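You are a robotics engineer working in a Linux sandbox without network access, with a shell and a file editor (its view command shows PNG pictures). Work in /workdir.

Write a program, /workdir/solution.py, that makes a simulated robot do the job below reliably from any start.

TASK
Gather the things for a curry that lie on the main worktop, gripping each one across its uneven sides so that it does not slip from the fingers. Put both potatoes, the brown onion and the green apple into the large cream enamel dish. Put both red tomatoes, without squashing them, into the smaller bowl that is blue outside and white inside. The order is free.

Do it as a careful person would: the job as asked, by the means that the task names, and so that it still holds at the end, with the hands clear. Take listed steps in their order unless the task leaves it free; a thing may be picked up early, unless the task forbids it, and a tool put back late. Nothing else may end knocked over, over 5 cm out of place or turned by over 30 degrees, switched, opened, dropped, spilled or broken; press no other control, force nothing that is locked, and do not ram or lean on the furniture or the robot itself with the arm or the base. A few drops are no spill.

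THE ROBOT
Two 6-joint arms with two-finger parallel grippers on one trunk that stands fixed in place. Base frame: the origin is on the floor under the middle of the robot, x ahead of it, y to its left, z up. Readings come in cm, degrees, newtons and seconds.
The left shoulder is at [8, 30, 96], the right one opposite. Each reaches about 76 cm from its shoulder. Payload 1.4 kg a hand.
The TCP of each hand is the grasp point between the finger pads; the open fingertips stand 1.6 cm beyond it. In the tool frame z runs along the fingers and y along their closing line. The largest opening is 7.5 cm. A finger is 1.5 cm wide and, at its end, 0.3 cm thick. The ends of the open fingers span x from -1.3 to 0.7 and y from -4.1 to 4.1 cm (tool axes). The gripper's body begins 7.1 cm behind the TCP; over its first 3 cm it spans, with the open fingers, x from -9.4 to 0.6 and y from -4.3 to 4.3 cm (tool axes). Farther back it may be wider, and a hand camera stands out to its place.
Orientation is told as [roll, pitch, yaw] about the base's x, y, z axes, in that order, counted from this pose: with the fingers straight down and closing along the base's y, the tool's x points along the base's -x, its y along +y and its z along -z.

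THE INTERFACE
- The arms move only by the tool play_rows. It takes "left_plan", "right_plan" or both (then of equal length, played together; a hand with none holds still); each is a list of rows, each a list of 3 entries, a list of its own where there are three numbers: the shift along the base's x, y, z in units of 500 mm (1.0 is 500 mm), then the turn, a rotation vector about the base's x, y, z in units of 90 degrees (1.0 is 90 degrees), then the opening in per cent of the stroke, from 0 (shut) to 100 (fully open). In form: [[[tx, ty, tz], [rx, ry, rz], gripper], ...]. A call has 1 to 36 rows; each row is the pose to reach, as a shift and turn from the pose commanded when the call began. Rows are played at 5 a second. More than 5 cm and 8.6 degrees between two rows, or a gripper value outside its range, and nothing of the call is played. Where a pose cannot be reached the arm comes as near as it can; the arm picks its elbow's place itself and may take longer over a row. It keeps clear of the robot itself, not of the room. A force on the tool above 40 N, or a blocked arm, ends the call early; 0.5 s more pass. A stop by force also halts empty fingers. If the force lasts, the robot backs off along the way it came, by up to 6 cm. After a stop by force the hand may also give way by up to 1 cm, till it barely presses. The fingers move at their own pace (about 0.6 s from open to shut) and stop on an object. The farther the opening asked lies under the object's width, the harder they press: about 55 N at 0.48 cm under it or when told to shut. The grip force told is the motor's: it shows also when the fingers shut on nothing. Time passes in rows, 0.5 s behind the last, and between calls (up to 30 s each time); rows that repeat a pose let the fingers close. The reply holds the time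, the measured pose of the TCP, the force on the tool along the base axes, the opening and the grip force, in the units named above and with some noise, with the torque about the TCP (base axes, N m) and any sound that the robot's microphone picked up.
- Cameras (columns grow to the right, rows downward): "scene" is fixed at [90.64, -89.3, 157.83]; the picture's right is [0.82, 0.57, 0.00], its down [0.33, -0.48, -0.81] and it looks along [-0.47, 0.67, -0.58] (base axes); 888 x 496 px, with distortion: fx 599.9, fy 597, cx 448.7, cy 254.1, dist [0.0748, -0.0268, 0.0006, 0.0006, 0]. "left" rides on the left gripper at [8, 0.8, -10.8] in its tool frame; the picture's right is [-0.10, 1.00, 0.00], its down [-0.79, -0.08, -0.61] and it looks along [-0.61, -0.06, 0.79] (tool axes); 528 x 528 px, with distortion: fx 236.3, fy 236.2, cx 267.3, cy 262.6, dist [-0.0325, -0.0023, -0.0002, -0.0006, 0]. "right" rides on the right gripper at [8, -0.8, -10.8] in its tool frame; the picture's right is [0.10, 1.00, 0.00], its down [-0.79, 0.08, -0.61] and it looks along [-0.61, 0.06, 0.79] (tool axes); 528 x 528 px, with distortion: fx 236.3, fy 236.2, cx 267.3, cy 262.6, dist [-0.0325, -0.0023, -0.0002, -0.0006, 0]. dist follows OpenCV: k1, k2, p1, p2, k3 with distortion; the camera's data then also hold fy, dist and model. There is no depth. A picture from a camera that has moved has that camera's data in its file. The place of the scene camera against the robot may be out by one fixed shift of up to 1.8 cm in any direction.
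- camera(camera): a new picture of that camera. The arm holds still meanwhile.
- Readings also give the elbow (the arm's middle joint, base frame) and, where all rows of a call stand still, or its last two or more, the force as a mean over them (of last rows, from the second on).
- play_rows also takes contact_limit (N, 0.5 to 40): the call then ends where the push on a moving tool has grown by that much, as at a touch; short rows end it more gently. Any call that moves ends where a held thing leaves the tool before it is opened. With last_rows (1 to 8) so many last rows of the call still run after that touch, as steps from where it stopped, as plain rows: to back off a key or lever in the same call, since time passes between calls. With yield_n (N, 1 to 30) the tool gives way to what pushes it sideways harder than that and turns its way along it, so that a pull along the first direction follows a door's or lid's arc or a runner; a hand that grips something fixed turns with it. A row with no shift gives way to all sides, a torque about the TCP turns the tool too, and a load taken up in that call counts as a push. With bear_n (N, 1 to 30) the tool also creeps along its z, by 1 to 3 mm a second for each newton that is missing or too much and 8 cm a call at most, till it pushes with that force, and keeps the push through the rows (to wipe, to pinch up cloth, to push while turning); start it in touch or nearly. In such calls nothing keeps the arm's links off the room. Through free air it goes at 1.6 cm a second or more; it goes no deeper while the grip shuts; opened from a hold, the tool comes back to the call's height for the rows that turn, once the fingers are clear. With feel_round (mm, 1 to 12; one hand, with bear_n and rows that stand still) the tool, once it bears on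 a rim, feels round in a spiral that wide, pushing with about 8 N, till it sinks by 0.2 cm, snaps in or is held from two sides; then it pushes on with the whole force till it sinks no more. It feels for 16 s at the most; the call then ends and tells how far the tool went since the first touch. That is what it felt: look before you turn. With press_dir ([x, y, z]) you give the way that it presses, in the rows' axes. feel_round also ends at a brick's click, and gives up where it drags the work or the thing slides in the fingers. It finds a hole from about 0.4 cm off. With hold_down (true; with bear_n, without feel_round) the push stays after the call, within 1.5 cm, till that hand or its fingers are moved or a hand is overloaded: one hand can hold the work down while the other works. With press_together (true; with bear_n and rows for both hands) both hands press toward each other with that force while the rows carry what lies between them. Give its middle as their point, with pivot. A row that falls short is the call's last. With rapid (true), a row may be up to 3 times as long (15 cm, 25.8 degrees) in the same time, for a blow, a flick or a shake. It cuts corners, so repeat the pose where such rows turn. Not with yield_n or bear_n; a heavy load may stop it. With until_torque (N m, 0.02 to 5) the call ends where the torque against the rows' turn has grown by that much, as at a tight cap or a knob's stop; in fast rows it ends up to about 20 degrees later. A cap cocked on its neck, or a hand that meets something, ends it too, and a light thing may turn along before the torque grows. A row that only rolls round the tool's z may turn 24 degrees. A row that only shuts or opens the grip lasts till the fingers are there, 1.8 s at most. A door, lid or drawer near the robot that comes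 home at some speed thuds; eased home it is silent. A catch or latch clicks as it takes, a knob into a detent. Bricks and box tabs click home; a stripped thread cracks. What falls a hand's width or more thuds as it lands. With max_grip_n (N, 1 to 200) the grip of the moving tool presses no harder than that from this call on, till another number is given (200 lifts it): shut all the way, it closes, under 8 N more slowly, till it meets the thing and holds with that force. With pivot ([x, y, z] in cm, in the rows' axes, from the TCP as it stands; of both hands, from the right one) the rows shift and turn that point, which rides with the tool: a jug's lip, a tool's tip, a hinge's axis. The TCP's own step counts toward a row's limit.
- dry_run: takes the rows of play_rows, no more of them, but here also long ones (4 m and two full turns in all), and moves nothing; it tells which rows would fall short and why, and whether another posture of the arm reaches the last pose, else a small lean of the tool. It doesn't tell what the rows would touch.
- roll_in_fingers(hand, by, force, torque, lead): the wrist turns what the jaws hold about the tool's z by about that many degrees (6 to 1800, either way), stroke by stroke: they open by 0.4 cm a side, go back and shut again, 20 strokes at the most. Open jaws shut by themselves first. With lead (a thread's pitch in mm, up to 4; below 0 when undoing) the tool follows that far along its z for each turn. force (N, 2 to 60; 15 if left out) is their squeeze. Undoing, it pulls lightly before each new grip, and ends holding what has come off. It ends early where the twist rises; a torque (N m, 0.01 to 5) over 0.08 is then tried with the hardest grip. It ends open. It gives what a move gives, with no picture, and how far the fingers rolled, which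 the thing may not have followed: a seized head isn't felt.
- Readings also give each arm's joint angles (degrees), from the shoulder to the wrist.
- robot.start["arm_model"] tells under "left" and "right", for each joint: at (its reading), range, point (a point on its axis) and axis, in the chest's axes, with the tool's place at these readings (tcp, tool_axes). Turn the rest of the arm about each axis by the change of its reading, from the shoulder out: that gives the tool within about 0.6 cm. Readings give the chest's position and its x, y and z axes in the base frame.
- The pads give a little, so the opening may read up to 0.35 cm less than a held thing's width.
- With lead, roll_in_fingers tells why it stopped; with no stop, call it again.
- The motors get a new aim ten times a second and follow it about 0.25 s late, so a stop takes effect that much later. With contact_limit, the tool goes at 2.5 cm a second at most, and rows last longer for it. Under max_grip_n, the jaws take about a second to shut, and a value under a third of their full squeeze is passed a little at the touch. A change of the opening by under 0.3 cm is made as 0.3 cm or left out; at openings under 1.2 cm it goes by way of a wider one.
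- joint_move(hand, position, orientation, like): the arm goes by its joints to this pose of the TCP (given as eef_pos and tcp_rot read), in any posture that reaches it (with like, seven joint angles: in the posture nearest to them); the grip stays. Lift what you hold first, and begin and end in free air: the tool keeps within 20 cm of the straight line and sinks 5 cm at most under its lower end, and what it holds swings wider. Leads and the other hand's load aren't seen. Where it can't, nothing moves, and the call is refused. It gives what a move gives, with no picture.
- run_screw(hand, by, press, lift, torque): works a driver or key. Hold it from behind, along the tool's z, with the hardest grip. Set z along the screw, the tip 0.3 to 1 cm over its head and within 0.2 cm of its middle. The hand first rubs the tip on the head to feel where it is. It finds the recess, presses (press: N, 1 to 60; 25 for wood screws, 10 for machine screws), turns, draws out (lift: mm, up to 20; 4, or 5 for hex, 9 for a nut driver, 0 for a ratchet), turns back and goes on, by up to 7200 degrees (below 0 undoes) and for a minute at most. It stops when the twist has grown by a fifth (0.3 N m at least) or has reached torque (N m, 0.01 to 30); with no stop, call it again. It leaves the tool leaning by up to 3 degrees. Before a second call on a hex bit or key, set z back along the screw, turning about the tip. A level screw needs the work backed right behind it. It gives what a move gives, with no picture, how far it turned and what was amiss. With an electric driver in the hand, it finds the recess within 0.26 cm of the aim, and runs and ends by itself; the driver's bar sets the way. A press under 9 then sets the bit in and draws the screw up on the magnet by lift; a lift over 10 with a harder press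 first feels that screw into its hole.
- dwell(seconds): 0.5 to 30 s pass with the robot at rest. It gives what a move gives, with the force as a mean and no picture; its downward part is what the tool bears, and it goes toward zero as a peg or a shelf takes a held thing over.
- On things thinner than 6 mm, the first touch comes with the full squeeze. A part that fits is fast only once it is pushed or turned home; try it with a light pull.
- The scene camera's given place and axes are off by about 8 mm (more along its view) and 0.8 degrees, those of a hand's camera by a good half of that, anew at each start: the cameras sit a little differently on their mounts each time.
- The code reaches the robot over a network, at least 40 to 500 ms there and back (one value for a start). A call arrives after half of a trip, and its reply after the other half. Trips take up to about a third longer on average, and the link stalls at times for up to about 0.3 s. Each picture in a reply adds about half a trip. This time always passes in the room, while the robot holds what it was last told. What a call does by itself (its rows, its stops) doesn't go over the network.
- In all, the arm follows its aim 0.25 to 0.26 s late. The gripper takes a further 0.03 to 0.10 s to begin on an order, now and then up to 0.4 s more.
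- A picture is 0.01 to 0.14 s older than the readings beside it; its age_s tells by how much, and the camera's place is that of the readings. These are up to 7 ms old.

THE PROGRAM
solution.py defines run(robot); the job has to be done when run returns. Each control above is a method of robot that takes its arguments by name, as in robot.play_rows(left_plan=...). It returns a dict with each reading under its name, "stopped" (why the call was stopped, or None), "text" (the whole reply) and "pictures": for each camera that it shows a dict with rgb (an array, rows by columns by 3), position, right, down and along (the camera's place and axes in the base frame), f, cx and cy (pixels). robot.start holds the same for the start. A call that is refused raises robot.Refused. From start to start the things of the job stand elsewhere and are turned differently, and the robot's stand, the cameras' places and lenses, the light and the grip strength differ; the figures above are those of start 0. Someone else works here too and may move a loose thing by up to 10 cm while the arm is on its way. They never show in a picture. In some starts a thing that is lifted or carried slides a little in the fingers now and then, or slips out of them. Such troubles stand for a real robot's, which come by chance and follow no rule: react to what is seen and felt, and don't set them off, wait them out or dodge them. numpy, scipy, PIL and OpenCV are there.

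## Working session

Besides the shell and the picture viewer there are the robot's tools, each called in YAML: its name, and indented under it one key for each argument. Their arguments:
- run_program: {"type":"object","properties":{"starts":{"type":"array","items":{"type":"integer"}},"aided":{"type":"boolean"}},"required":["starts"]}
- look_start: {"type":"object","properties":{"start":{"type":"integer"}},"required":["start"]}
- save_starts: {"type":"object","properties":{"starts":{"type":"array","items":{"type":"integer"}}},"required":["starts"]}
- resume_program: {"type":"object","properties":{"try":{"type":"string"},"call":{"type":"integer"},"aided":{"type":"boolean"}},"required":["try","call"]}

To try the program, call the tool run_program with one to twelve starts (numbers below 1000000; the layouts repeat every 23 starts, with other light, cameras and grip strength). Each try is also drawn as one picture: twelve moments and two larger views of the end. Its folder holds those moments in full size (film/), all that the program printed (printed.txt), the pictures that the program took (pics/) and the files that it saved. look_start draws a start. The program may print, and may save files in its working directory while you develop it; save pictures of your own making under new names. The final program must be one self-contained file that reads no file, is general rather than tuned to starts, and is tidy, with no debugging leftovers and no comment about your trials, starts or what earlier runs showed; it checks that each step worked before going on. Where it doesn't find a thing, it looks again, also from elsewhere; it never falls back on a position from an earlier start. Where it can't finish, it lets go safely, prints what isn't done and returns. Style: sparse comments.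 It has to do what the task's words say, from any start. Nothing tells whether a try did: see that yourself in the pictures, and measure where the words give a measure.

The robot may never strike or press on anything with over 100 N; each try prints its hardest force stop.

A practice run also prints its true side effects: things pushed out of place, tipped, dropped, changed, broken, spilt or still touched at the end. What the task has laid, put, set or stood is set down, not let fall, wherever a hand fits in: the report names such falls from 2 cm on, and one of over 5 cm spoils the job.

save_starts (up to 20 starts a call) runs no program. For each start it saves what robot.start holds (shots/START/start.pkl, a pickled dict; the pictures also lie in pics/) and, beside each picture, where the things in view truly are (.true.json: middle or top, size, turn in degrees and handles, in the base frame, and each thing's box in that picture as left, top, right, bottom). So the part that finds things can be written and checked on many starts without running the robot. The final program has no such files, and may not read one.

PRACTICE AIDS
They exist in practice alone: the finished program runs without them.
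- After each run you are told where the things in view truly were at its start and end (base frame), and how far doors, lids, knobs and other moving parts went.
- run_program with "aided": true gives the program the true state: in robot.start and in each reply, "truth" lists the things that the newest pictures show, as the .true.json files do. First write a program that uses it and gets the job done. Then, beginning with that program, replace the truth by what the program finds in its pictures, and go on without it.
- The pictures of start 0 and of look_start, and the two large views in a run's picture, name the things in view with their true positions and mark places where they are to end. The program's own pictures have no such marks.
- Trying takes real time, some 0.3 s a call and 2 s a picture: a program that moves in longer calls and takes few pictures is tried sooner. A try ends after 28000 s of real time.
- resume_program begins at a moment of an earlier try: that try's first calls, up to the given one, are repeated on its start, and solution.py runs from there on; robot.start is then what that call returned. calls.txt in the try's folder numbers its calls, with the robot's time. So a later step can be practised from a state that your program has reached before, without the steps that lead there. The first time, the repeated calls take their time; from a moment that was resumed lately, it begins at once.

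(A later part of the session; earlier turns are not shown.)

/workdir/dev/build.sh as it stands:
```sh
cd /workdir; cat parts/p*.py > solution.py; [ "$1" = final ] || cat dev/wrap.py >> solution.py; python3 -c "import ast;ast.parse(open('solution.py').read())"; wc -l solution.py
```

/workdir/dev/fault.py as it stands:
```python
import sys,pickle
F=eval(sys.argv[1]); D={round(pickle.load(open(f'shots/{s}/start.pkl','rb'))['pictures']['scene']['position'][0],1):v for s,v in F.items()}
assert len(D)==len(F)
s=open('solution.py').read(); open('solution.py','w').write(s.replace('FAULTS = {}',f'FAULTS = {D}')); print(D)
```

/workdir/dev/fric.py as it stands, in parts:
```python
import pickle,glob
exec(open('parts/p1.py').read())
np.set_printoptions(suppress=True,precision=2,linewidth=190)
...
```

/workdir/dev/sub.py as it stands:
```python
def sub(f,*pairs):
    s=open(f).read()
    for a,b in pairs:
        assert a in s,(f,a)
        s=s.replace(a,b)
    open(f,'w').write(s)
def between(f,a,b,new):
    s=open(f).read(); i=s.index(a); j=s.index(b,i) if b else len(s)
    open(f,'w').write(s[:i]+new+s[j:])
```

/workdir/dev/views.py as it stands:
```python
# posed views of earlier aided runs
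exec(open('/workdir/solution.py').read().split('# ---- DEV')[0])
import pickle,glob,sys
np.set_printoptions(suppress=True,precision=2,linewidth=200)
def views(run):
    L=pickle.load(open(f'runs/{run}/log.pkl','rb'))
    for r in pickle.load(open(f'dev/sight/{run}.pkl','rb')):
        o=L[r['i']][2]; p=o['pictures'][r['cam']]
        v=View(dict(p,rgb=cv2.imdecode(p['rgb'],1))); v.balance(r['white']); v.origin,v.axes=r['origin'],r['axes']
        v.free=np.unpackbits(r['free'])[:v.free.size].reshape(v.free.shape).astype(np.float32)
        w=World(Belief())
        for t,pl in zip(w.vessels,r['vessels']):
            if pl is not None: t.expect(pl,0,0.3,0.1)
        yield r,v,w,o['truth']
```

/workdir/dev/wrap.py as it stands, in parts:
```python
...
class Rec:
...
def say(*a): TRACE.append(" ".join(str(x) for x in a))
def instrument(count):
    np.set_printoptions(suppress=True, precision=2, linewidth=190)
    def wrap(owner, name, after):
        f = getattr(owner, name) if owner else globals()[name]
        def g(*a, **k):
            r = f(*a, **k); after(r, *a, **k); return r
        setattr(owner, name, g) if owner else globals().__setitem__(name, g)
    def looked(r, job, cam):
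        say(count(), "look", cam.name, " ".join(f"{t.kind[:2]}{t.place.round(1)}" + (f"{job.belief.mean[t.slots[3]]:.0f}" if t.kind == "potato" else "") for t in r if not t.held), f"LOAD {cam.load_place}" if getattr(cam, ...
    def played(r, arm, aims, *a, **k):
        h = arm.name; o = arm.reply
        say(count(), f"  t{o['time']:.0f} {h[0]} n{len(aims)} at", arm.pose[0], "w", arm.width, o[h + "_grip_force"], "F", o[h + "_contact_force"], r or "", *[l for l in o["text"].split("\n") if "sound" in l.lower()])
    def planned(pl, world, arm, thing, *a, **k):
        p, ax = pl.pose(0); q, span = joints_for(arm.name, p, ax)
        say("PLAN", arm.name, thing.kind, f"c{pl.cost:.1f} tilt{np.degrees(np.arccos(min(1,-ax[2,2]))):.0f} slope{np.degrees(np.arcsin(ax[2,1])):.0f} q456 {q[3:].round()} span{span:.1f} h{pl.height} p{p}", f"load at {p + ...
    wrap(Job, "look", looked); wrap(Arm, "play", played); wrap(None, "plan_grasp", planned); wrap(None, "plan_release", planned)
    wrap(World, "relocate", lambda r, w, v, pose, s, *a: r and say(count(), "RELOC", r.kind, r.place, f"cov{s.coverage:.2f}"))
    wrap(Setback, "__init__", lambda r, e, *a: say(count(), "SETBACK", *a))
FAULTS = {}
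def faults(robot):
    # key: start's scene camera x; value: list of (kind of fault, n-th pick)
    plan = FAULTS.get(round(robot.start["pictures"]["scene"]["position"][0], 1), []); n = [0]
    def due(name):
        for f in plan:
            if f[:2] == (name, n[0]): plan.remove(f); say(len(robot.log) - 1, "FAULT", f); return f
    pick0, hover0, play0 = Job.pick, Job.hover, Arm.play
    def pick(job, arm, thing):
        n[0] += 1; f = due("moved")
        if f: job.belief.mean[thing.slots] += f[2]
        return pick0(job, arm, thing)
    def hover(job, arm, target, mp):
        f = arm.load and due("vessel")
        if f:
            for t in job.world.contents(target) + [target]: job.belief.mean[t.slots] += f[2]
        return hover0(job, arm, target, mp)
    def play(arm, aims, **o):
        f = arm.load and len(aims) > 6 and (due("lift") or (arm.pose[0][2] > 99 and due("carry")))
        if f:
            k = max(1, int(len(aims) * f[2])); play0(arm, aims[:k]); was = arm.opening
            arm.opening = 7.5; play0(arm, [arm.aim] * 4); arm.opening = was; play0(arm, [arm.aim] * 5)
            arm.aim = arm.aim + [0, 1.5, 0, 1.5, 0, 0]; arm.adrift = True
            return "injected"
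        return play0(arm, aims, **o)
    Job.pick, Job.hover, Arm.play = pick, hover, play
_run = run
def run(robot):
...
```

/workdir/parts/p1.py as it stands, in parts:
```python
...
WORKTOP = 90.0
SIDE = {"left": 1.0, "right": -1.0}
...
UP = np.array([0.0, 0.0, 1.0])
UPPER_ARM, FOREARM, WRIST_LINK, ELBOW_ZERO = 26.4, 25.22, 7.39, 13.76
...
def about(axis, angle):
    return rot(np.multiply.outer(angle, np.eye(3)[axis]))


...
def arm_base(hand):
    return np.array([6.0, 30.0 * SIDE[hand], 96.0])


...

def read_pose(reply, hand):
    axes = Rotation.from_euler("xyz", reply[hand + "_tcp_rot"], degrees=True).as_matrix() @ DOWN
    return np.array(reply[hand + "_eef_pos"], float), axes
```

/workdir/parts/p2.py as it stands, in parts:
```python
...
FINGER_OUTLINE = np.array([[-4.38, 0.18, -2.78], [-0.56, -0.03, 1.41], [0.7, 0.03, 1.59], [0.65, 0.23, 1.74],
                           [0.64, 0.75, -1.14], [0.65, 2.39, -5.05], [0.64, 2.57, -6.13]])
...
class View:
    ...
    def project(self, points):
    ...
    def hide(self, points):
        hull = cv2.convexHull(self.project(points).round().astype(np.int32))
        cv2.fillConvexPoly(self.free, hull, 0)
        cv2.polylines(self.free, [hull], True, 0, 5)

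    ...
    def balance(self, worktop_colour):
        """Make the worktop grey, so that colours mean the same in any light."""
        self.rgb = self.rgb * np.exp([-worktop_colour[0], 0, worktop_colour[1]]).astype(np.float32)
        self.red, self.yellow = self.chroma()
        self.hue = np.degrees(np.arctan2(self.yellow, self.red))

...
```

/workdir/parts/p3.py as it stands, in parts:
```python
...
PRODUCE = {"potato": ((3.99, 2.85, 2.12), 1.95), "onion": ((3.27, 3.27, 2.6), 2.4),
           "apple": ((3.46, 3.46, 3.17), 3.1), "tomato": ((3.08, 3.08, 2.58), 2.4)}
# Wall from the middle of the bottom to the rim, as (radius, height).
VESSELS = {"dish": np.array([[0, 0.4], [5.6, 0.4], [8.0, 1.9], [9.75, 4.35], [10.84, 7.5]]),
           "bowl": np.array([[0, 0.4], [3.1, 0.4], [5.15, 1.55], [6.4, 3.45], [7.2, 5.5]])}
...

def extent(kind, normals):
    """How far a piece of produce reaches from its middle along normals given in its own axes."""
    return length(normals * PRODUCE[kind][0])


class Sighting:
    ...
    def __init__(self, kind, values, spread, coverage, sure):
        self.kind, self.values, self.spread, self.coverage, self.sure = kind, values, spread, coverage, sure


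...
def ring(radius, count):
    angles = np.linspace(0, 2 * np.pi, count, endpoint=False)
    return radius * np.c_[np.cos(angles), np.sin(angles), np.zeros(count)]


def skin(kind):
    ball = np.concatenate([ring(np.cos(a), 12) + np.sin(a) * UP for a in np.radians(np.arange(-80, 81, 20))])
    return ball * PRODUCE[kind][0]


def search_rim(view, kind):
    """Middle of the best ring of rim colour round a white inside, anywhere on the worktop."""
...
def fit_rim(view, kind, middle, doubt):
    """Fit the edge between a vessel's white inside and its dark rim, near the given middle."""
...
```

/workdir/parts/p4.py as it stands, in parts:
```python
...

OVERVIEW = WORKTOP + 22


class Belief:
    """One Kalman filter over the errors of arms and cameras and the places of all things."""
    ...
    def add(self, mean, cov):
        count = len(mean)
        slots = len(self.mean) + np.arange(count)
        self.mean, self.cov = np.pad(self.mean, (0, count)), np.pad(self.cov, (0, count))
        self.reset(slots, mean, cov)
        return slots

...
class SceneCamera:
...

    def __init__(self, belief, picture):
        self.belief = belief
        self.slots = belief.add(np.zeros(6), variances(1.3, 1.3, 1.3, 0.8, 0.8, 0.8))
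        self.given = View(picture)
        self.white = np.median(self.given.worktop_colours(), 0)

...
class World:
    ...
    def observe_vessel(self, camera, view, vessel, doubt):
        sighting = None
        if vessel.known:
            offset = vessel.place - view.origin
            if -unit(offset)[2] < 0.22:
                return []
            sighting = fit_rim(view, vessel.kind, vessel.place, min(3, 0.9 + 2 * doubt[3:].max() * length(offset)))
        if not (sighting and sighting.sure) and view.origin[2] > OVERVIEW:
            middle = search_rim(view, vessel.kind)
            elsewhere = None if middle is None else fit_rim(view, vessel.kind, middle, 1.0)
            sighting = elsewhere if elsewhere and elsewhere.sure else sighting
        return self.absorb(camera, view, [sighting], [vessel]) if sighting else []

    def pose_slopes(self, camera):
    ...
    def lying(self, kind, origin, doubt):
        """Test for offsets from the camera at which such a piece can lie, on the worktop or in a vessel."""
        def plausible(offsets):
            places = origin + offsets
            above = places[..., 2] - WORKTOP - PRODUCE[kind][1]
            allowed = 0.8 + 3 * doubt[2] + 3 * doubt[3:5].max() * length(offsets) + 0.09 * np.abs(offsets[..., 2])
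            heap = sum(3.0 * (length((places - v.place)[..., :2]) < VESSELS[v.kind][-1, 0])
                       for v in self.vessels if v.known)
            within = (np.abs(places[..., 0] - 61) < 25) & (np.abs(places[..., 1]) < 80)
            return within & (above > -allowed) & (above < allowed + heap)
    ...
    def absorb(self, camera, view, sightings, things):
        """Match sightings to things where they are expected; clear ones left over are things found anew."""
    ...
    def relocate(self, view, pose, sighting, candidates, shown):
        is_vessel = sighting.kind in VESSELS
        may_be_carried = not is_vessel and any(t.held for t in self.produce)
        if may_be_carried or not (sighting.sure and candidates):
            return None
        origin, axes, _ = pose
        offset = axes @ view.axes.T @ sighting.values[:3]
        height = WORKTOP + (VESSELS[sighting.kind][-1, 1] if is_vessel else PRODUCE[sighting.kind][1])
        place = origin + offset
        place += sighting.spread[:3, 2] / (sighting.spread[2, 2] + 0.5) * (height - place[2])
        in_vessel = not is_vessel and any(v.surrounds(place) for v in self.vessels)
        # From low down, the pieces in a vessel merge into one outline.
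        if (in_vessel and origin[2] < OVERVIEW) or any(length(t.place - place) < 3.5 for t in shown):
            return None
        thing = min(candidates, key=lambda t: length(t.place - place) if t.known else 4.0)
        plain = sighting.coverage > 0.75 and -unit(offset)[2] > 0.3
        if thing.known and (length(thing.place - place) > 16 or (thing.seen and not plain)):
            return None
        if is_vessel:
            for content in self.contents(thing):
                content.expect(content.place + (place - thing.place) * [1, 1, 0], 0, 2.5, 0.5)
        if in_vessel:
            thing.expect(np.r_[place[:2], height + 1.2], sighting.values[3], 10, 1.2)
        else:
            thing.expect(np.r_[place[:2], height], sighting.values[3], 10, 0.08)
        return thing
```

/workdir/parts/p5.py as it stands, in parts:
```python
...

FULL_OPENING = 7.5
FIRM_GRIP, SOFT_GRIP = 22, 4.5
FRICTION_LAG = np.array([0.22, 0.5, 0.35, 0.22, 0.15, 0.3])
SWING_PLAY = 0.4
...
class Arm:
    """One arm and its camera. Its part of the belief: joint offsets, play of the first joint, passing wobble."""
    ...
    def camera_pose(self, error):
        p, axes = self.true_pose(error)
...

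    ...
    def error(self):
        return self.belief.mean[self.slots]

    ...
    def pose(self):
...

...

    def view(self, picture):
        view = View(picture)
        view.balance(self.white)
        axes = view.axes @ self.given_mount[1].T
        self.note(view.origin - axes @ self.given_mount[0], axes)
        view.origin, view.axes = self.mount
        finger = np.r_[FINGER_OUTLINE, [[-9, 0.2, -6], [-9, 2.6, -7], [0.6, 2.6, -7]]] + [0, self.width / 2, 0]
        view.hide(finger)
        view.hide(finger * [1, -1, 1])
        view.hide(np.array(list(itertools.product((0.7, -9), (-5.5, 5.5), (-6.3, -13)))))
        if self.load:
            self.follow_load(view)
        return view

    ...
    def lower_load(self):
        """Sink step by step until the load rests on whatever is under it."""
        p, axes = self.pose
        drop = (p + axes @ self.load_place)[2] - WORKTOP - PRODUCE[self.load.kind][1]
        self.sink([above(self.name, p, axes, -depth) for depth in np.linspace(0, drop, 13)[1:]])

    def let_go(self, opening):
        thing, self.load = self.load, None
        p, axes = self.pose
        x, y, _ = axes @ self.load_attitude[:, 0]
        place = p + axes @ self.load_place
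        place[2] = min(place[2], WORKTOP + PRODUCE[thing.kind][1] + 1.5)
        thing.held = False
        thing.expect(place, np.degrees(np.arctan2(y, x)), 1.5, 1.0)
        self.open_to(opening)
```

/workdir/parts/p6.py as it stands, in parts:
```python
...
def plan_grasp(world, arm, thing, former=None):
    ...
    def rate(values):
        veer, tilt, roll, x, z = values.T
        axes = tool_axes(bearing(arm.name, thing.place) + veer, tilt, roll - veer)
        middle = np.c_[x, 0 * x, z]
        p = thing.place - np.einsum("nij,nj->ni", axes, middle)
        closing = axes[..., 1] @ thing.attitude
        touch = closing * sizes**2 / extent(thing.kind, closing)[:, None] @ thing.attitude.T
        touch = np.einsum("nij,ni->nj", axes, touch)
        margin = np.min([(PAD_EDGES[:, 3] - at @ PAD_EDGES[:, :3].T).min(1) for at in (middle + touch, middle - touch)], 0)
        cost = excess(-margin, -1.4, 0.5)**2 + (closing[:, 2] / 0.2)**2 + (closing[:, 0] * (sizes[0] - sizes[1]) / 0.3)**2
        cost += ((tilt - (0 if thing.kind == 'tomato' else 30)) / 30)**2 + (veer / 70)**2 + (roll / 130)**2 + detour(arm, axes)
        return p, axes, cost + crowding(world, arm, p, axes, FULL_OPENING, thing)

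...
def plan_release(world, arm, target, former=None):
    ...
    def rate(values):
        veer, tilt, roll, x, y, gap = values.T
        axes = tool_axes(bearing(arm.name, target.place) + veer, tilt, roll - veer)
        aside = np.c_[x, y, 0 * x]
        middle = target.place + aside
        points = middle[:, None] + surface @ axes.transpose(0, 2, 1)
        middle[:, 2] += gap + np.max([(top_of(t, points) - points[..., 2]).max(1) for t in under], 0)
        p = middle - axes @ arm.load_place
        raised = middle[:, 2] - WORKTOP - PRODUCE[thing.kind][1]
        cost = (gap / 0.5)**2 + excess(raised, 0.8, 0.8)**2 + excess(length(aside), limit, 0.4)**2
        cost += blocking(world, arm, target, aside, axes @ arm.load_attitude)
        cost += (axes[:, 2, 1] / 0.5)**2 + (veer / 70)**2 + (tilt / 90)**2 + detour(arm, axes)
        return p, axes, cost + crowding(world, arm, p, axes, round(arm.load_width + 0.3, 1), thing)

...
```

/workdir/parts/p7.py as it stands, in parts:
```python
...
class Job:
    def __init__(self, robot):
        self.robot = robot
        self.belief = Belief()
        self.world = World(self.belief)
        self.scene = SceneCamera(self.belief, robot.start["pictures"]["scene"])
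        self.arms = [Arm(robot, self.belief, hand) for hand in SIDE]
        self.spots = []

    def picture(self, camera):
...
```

```bash
cd /workdir && grep -E "RELOC (bowl|dish)" runs/009*/trace.txt runs/010*/trace.txt | grep -v ":1 RELOC"; cat > dev/t_rim2.py <<'E'
exec(open('dev/views.py').read())
ims=[]
for run,ids in (('010_start24',(217,273,347,352,319)),):
    for r,v,w,T in views(run):
        if r['i'] not in ids: continue
        true=np.array([62.6,10.4,95.5]); m=search_rim(v,'bowl')
        a=fit_rim(v,'bowl',true,1.3); b=None if m is None else fit_rim(v,'bowl',m,1.0)
        print(r['i'],m,*[None if s is None else (v.origin+s.values[:3],s.values[3:],round(s.coverage,2),np.sqrt(np.diag(s.spread))) for s in (a,b)])
        c=v.project(true).round().astype(int); im=cv2.resize(np.clip(v.rgb,0,255).astype(np.uint8)[c[1]-35:c[1]+35,c[0]-45:c[0]+45],None,fx=6,fy=6,interpolation=cv2.INTER_CUBIC)
        for s,col in ((a,(0,255,0)),(b,(255,0,0))):
            if s:
                ci=ring(7.02,40); ci[:,2]=-ci[:,:2]@s.values[3:]
                for u in v.project(v.origin+s.values[:3]+ci): cv2.circle(im,tuple(((u-c+[45.5,35.5])*6).astype(int).tolist()),1,col,-1)
        ims.append(im)
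ims.append(ims[0]*0)
cv2.imwrite('pics/show.png',np.vstack([np.hstack(ims[:3]),np.hstack(ims[3:])])[...,::-1])
E
python3 dev/t_rim2.py
```

```text
runs/009_start14/trace.txt:106 RELOC bowl [63.66 18.29 95.5 ] cov0.64
runs/009_start14/trace.txt:120 RELOC bowl [62.3  13.18 95.5 ] cov0.87
runs/009_start14/trace.txt:122 RELOC bowl [63.3 16.4 95.5] cov0.62
runs/009_start14/trace.txt:135 RELOC bowl [61.9  12.11 95.5 ] cov0.70
runs/009_start19/trace.txt:28 RELOC bowl [67.32 21.41 95.5 ] cov0.71
runs/009_start19/trace.txt:89 RELOC bowl [65.26 17.16 95.5 ] cov0.63
runs/009_start19/trace.txt:165 RELOC bowl [65.01 14.15 95.5 ] cov0.57
runs/009_start21/trace.txt:14 RELOC bowl [66.68 13.14 95.5 ] cov0.59
runs/009_start32/trace.txt:130 RELOC bowl [64.71 22.68 95.5 ] cov0.99
runs/010_start23/trace.txt:132 RELOC dish [ 67.03 -25.59  97.5 ] cov0.83
runs/010_start24/trace.txt:73 RELOC bowl [60.49  4.76 95.5 ] cov0.79
runs/010_start24/trace.txt:76 RELOC bowl [62.3  10.83 95.5 ] cov0.77
runs/010_start24/trace.txt:137 RELOC bowl [61.77  7.74 95.5 ] cov0.76
runs/010_start24/trace.txt:168 RELOC bowl [61.34  6.38 95.5 ] cov0.76
runs/010_start24/trace.txt:192 RELOC bowl [62.44 10.57 95.5 ] cov0.98
runs/010_start24/trace.txt:273 RELOC bowl [61.02  5.4  95.5 ] cov0.86
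runs/010_start24/trace.txt:280 RELOC bowl [62.72 10.34 95.5 ] cov0.93
runs/010_start24/trace.txt:351 RELOC dish [ 65.59 -13.2   97.5 ] cov0.60
runs/010_start24/trace.txt:352 RELOC bowl [60.84  4.32 95.5 ] cov0.82
runs/010_start24/trace.txt:396 RELOC bowl [62.91 10.36 95.5 ] cov0.83
217 None (array([63.14, 11.76, 94.47]), array([-0.01, -0.02]), np.float64(0.69), array([1.37, 2.38, 1.92, 0.03, 0.03])) None
273 None (array([ 55.  ,  -4.  , 106.15]), array([ 0.1, -0.1]), np.float64(0.86), array([0.98, 1.54, 1.33, 0.02, 0.02])) None
319 None (array([63.23, 11.44, 94.57]), array([-0.01, -0.03]), np.float64(0.78), array([1.18, 1.94, 1.61, 0.02, 0.02])) None
347 None (array([61.53,  8.19, 96.75]), array([-0.  , -0.08]), np.float64(0.66), array([1.2 , 1.98, 1.65, 0.03, 0.02])) None
352 None (array([ 54.01,  -6.1 , 107.96]), array([ 0.12, -0.05]), np.float64(0.76), array([1.  , 1.57, 1.34, 0.02, 0.02])) None
```

View /workdir/pics/show.png

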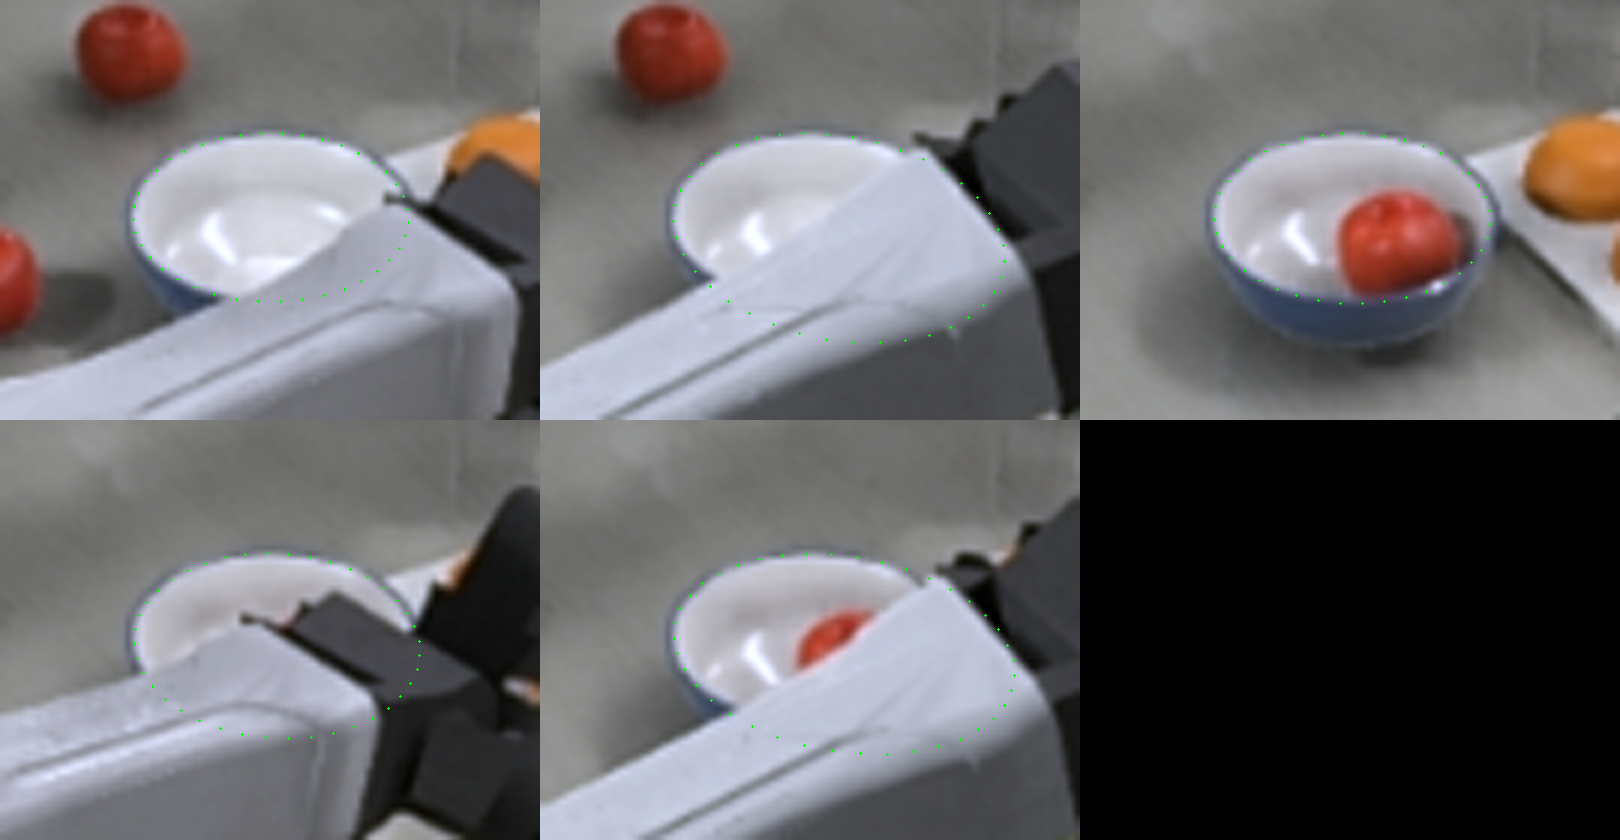

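```bash
cd /workdir && python3 - <<'E'
exec(open('dev/sub.py').read())
sub('parts/p1.py',
("""def read_pose(""","""def link_ends(hand, q):
    \"\"\"Shoulder, elbow, the root of the forearm beside it, and the forearm's far end.\"\"\"
    upper, fore = about(1, q[1]), about(1, q[1] + q[2])
    steps = [[2, 0, 0], upper @ [0, 0, UPPER_ARM], fore @ [-6, 0, 0], fore @ [0, 0, 24.5]]
    return arm_base(hand) + np.cumsum(steps, 0) @ about(2, q[0]).T


def read_pose("""))
sub('parts/p3.py',
("""def skin(kind):
    ball = np.concatenate([ring(np.cos(a), 12) + np.sin(a) * UP for a in np.radians(np.arange(-80, 81, 20))])
    return ball * PRODUCE[kind][0]
""","""def ball(sizes):
    return sizes * np.concatenate([ring(np.cos(a), 12) + np.sin(a) * UP for a in np.radians(np.arange(-80, 81, 20))])


def skin(kind):
    return ball(PRODUCE[kind][0])
"""),
("""def extent(kind""","""def resting_height(kind):
    return WORKTOP + (VESSELS[kind][-1, 1] if kind in VESSELS else PRODUCE[kind][1])


def extent(kind"""))
sub('parts/p4.py',
("""    def __init__(self, belief, picture):
        self.belief = belief
""","""    def __init__(self, belief, picture, arms):
        self.belief, self.arms = belief, arms
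"""),
("""        view.balance(self.white)
        return view
""","""        view.balance(self.white)
        view.origin, view.axes = self.camera_pose(self.belief.mean[self.slots])
        for arm in self.arms:
            ends = link_ends(arm.name, arm.joints + arm.error[:6])
            for a, b in zip(ends, ends[1:]):
                view.hide(np.r_[a + ball(LINK_RADIUS), b + ball(LINK_RADIUS)])
        return view
"""),
("OVERVIEW = WORKTOP + 22\n","OVERVIEW = WORKTOP + 22\nLINK_RADIUS = 4.3\n"),
("places[..., 2] - WORKTOP - PRODUCE[kind][1]","places[..., 2] - resting_height(kind)"),
("for v in self.vessels if v.known)\n            within = (np.abs(places[..., 0] - 61) < 25)","for v in self.vessels if v.known and kind in PRODUCE)\n            within = (np.abs(places[..., 0] - 61) < 22)"),
("height = WORKTOP + (VESSELS[sighting.kind][-1, 1] if is_vessel else PRODUCE[sighting.kind][1])","height = resting_height(sighting.kind)"),
("""        return self.absorb(camera, view, [sighting], [vessel]) if sighting else []
""","""        if sighting and self.lying(vessel.kind, view.origin, doubt)(sighting.values[:3]):
            return self.absorb(camera, view, [sighting], [vessel])
        return []
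"""))
sub('parts/p5.py',("[2] - WORKTOP - PRODUCE[self.load.kind][1]","[2] - resting_height(self.load.kind)"),("WORKTOP + PRODUCE[thing.kind][1] + 1.5","resting_height(thing.kind) + 1.5"))
sub('parts/p6.py',("middle[:, 2] - WORKTOP - PRODUCE[thing.kind][1]","middle[:, 2] - resting_height(thing.kind)"),("'tomato'",'"tomato"'))
sub('parts/p7.py',("""        self.scene = SceneCamera(self.belief, robot.start["pictures"]["scene"])
        self.arms = [Arm(robot, self.belief, hand) for hand in SIDE]
""","""        self.arms = [Arm(robot, self.belief, hand) for hand in SIDE]
        self.scene = SceneCamera(self.belief, robot.start["pictures"]["scene"], self.arms)
"""))
E
sh dev/build.sh; cat > dev/t_mask.py <<'E'
exec(open('dev/views.py').read())
sys.path.insert(0,'dev'); from mont import mont
ims=[]
for run,ids in (('010_start24',(1,217,273,302)),('009_start14',(106,122,135)),('009_start19',(28,165))):
    for r,v,w,T in views(run):
        if r['i'] not in ids: continue
        for h,(q,e) in zip(SIDE,r['arms']):
            ends=link_ends(h,q+e[:6])
            for a,b in zip(ends,ends[1:]): v.hide(np.r_[a+ball(LINK_RADIUS),b+ball(LINK_RADIUS)])
        im=np.clip(v.rgb,0,255).astype(np.uint8).copy()
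        cv2.drawContours(im,cv2.findContours((v.free<.5).astype(np.uint8),cv2.RETR_LIST,cv2.CHAIN_APPROX_NONE)[0],-1,(255,0,0),1)
        ims.append(np.ascontiguousarray(im[:400,150:750,::-1]))
cv2.imwrite('pics/show.png',np.vstack([np.hstack(ims[i:i+3]) for i in (0,3,6)]))
E
python3 dev/t_mask.py
```

```text
1462 solution.py
```

View /workdir/pics/show.png

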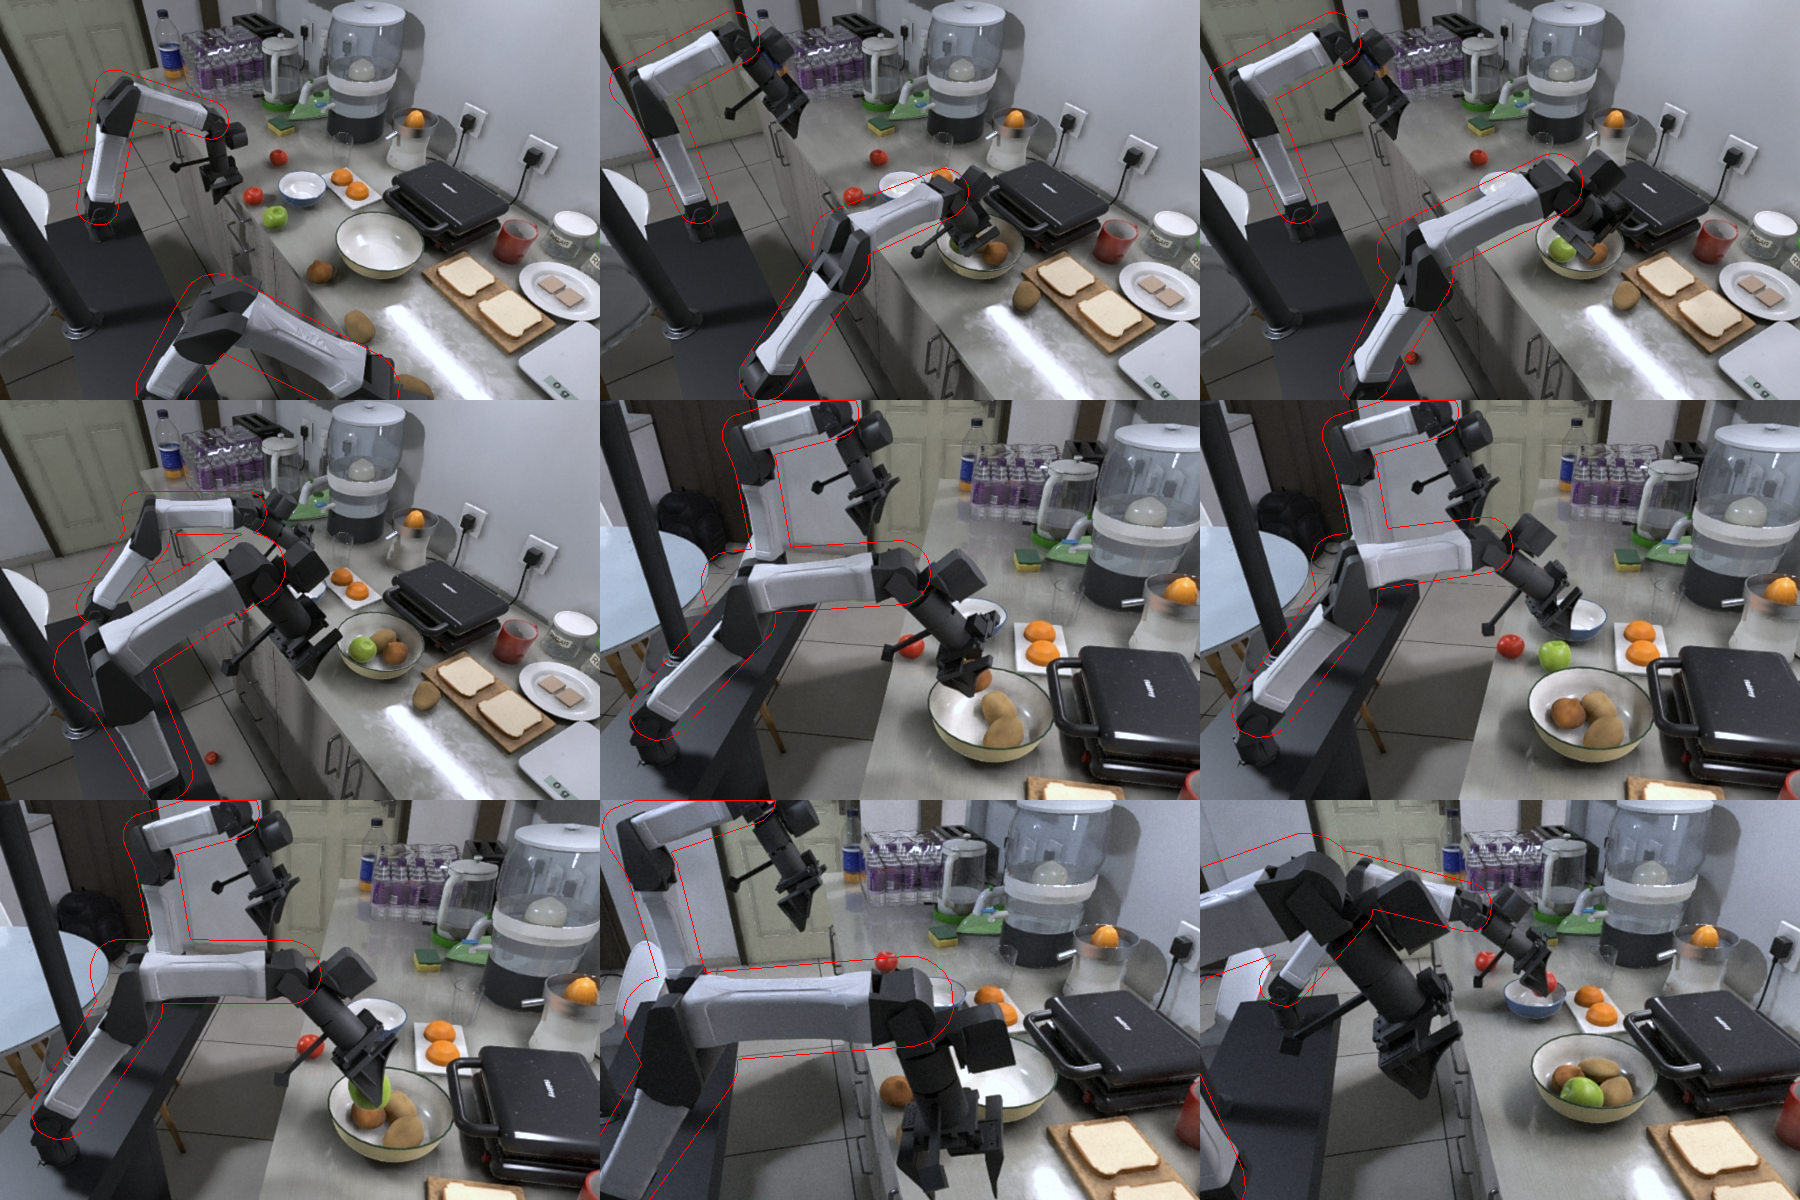

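```bash
cd /workdir && python3 - <<'E'
exec(open('dev/sub.py').read())
between('parts/p1.py','def link_ends','def read_pose','''def arm_line(hand, q):
    """Points along the arm: shoulder, elbow, both ends of the forearm, wrist motor, wrist and the hand's body."""
    upper, fore, wrist = about(1, np.cumsum(q[1:4]))
    steps = [[2, 0, 0], upper @ [0, 0, UPPER_ARM], fore @ [-6, 0, 0], fore @ [0, 0, 24.5],
             wrist @ [-5, 0, WRIST_LINK], wrist @ [5, 0, 0], wrist @ about(0, -q[4]) @ [0, 0, 5]]
    return arm_base(hand) + np.cumsum(steps, 0) @ about(2, q[0]).T


''')
sub('parts/p4.py',("""            ends = link_ends(arm.name, arm.joints + arm.error[:6])
            for a, b in zip(ends, ends[1:]):
                view.hide(np.r_[a + ball(LINK_RADIUS), b + ball(LINK_RADIUS)])
""","""            for part in arm.parts():
                view.hide(part)
"""),("LINK_RADIUS = 4.3\n",""))
sub('parts/p5.py',("""        finger = np.r_[FINGER_OUTLINE, [[-9, 0.2, -6], [-9, 2.6, -7], [0.6, 2.6, -7]]] + [0, self.width / 2, 0]
        view.hide(finger)
        view.hide(finger * [1, -1, 1])
        view.hide(np.array(list(itertools.product((0.7, -9), (-5.5, 5.5), (-6.3, -13)))))
""","""        for part in self.hand_parts():
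            view.hide(part)
"""),
("""    def view(self, picture):
""","""    def hand_parts(self):
        \"\"\"Corners of the fingers and the hand's body, in tool axes.\"\"\"
        finger = np.r_[FINGER_OUTLINE, [[-9, 0.2, -6], [-9, 2.6, -7], [0.6, 2.6, -7]]] + [0, self.width / 2, 0]
        return finger, finger * [1, -1, 1], np.array(list(itertools.product((0.7, -9), (-5.5, 5.5), (-6.3, -13))))

    def parts(self):
        \"\"\"Sets of points whose hulls cover the whole arm.\"\"\"
        p, axes = self.pose
        balls = arm_line(self.name, self.joints + self.error[:6])[:, None] + ball(LINK_RADIUS)
        return [np.r_[a, b] for a, b in zip(balls, balls[1:])] + [p + part @ axes.T for part in self.hand_parts()]

    def view(self, picture):
"""),("FULL_OPENING = 7.5\n","FULL_OPENING = 7.5\nLINK_RADIUS = 4.0\n"))
sub('dev/t_mask.py',("""            ends=link_ends(h,q+e[:6])
            for a,b in zip(ends,ends[1:]): v.hide(np.r_[a+ball(LINK_RADIUS),b+ball(LINK_RADIUS)])
""","""            for part in fake_arm(h,q,e).parts(): v.hide(part)
"""))
open('dev/views.py','a').write('''def fake_arm(h,q,e):
    a=Arm.__new__(Arm); a.name=h; a.joints=q; a.belief=Belief(); a.slots=a.belief.add(e,np.eye(13)); a.slack=0; a.reply={h+'_width':7}; return a
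''')
E
sh dev/build.sh; python3 dev/t_mask.py; cat > dev/t_rim3.py <<'E'
exec(open('dev/views.py').read())
for run in sys.argv[1:]:
    st={}
    for r,v,w,T in views(run):
        if r['cam']!='scene' or r['i']<20: continue
        for masked in (0,1):
            if masked:
                for h,(q,e) in zip(SIDE,r['arms']):
                    for part in fake_arm(h,q,e).parts(): v.hide(part)
            for k,n in (('dish','enamel dish'),('bowl','porridge bowl')):
                t=[x for x in T if x['name']==n]
                if not t: continue
                true=np.r_[t[0]['centre'][:2],resting_height(k)]
                s=fit_rim(v,k,getattr(w,k).place,1.3)
                if s:
                    pl=v.origin+s.values[:3]*(true[2]-v.origin[2])/s.values[2]; dz=(v.origin+s.values[:3]-true)[2]
                    st.setdefault((k,masked),[]).append((dz/np.sqrt(s.spread[2,2]),s.coverage))
    print(run,' '.join(f"{k}{m}: n{len(x)} bad{[round(float(c),2) for d,c in x if abs(d)>3]}" for (k,m),x in sorted(st.items())))
E
ls dev/sight | sed 's/.pkl//' | OMP_NUM_THREADS=1 xargs -P 2 -n 1 python3 dev/t_rim3.py
```

```text
1471 solution.py
009_start14 bowl0: n24 bad[0.56, 0.6] bowl1: n25 bad[0.49] dish0: n27 bad[] dish1: n27 bad[]
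009_start19 bowl0: n13 bad[0.69, 0.53] bowl1: n12 bad[] dish0: n25 bad[] dish1: n26 bad[]
009_start20 bowl0: n26 bad[] bowl1: n26 bad[] dish0: n26 bad[] dish1: n26 bad[]
009_start21 bowl0: n30 bad[] bowl1: n30 bad[] dish0: n30 bad[] dish1: n30 bad[]
009_start22 bowl0: n29 bad[] bowl1: n29 bad[] dish0: n29 bad[] dish1: n29 bad[]
009_start32 bowl0: n30 bad[] bowl1: n30 bad[] dish0: n30 bad[] dish1: n30 bad[]
009_start35 bowl0: n28 bad[] bowl1: n28 bad[] dish0: n28 bad[] dish1: n28 bad[]
009_start39 bowl0: n29 bad[] bowl1: n29 bad[] dish0: n29 bad[] dish1: n29 bad[]
010_start23 bowl0: n30 bad[] bowl1: n32 bad[] dish0: n36 bad[0.49] dish1: n36 bad[]
010_start26 bowl0: n20 bad[0.49] bowl1: n22 bad[] dish0: n4 bad[] dish1: n16 bad[0.36, 0.36]
010_start24 bowl0: n26 bad[0.7, 0.63, 0.74, 0.76, 0.73, 0.7, 0.77, 0.76, 0.69] bowl1: n20 bad[] dish0: n44 bad[] dish1: n46 bad[]
```

View /workdir/pics/show.png

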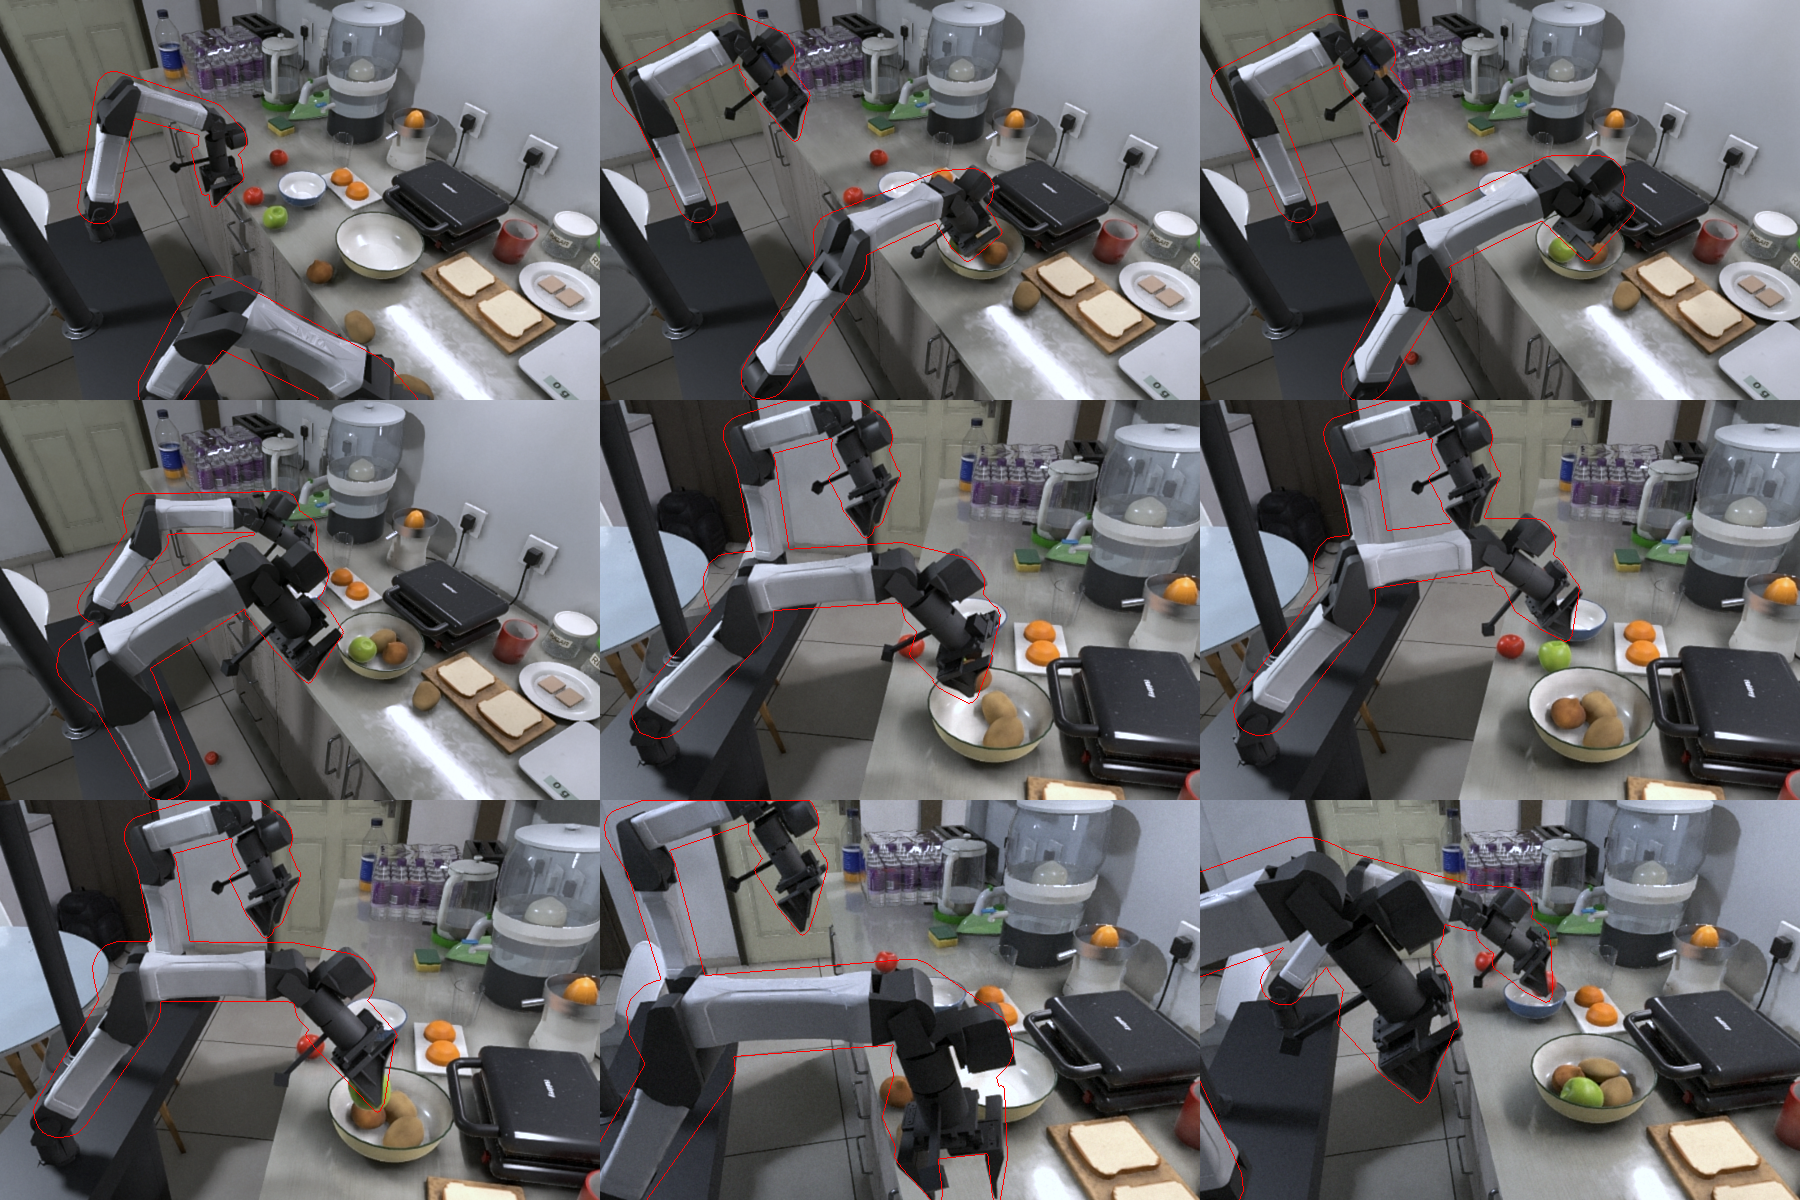

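```bash
cd /workdir && python3 - <<'E'
exec(open('dev/sub.py').read())
sub('dev/wrap.py',("    Job.pick, Job.hover, Arm.play = pick, hover, play\n","""    choose0 = Job.choose
    def choose(job, waiting):
        arm, thing = choose0(job, waiting)
        return next(a for a in job.arms if a is not arm) if due("relay") else arm, thing
    Job.pick, Job.hover, Arm.play, Job.choose = pick, hover, play, choose
"""),("arm.aim + [0, 1.5, 0, 1.5, 0, 0]","arm.aim + [0.5, -0.7, 0, 1.0, 0, 0.5]"))
sub('dev/wrap.py',("""    wrap(Setback,""","""    wrap(Arm, "anchor", lambda r, arm: say(count(), "ANCHOR", arm.adrift, arm.pose[0]))
    wrap(Setback,"""))
E
sh dev/build.sh; python3 dev/fault.py "{24:[('carry',1,0.3),('lift',3,0.9),('carry',6,0.35)], 25:[('relay',3,0),('relay',5,0)], 27:[('lift',1,0.5),('lift',4,0.5),('lift',7,0.5)], 28:[]}"
```

```text
1476 solution.py
{np.float64(11.3): [('carry', 1, 0.3), ('lift', 3, 0.9), ('carry', 6, 0.35)], np.float64(54.7): [('relay', 3, 0), ('relay', 5, 0)], np.float64(97.5): [('lift', 1, 0.5), ('lift', 4, 0.5), ('lift', 7, 0.5)], np.float64(103.2): []}
```

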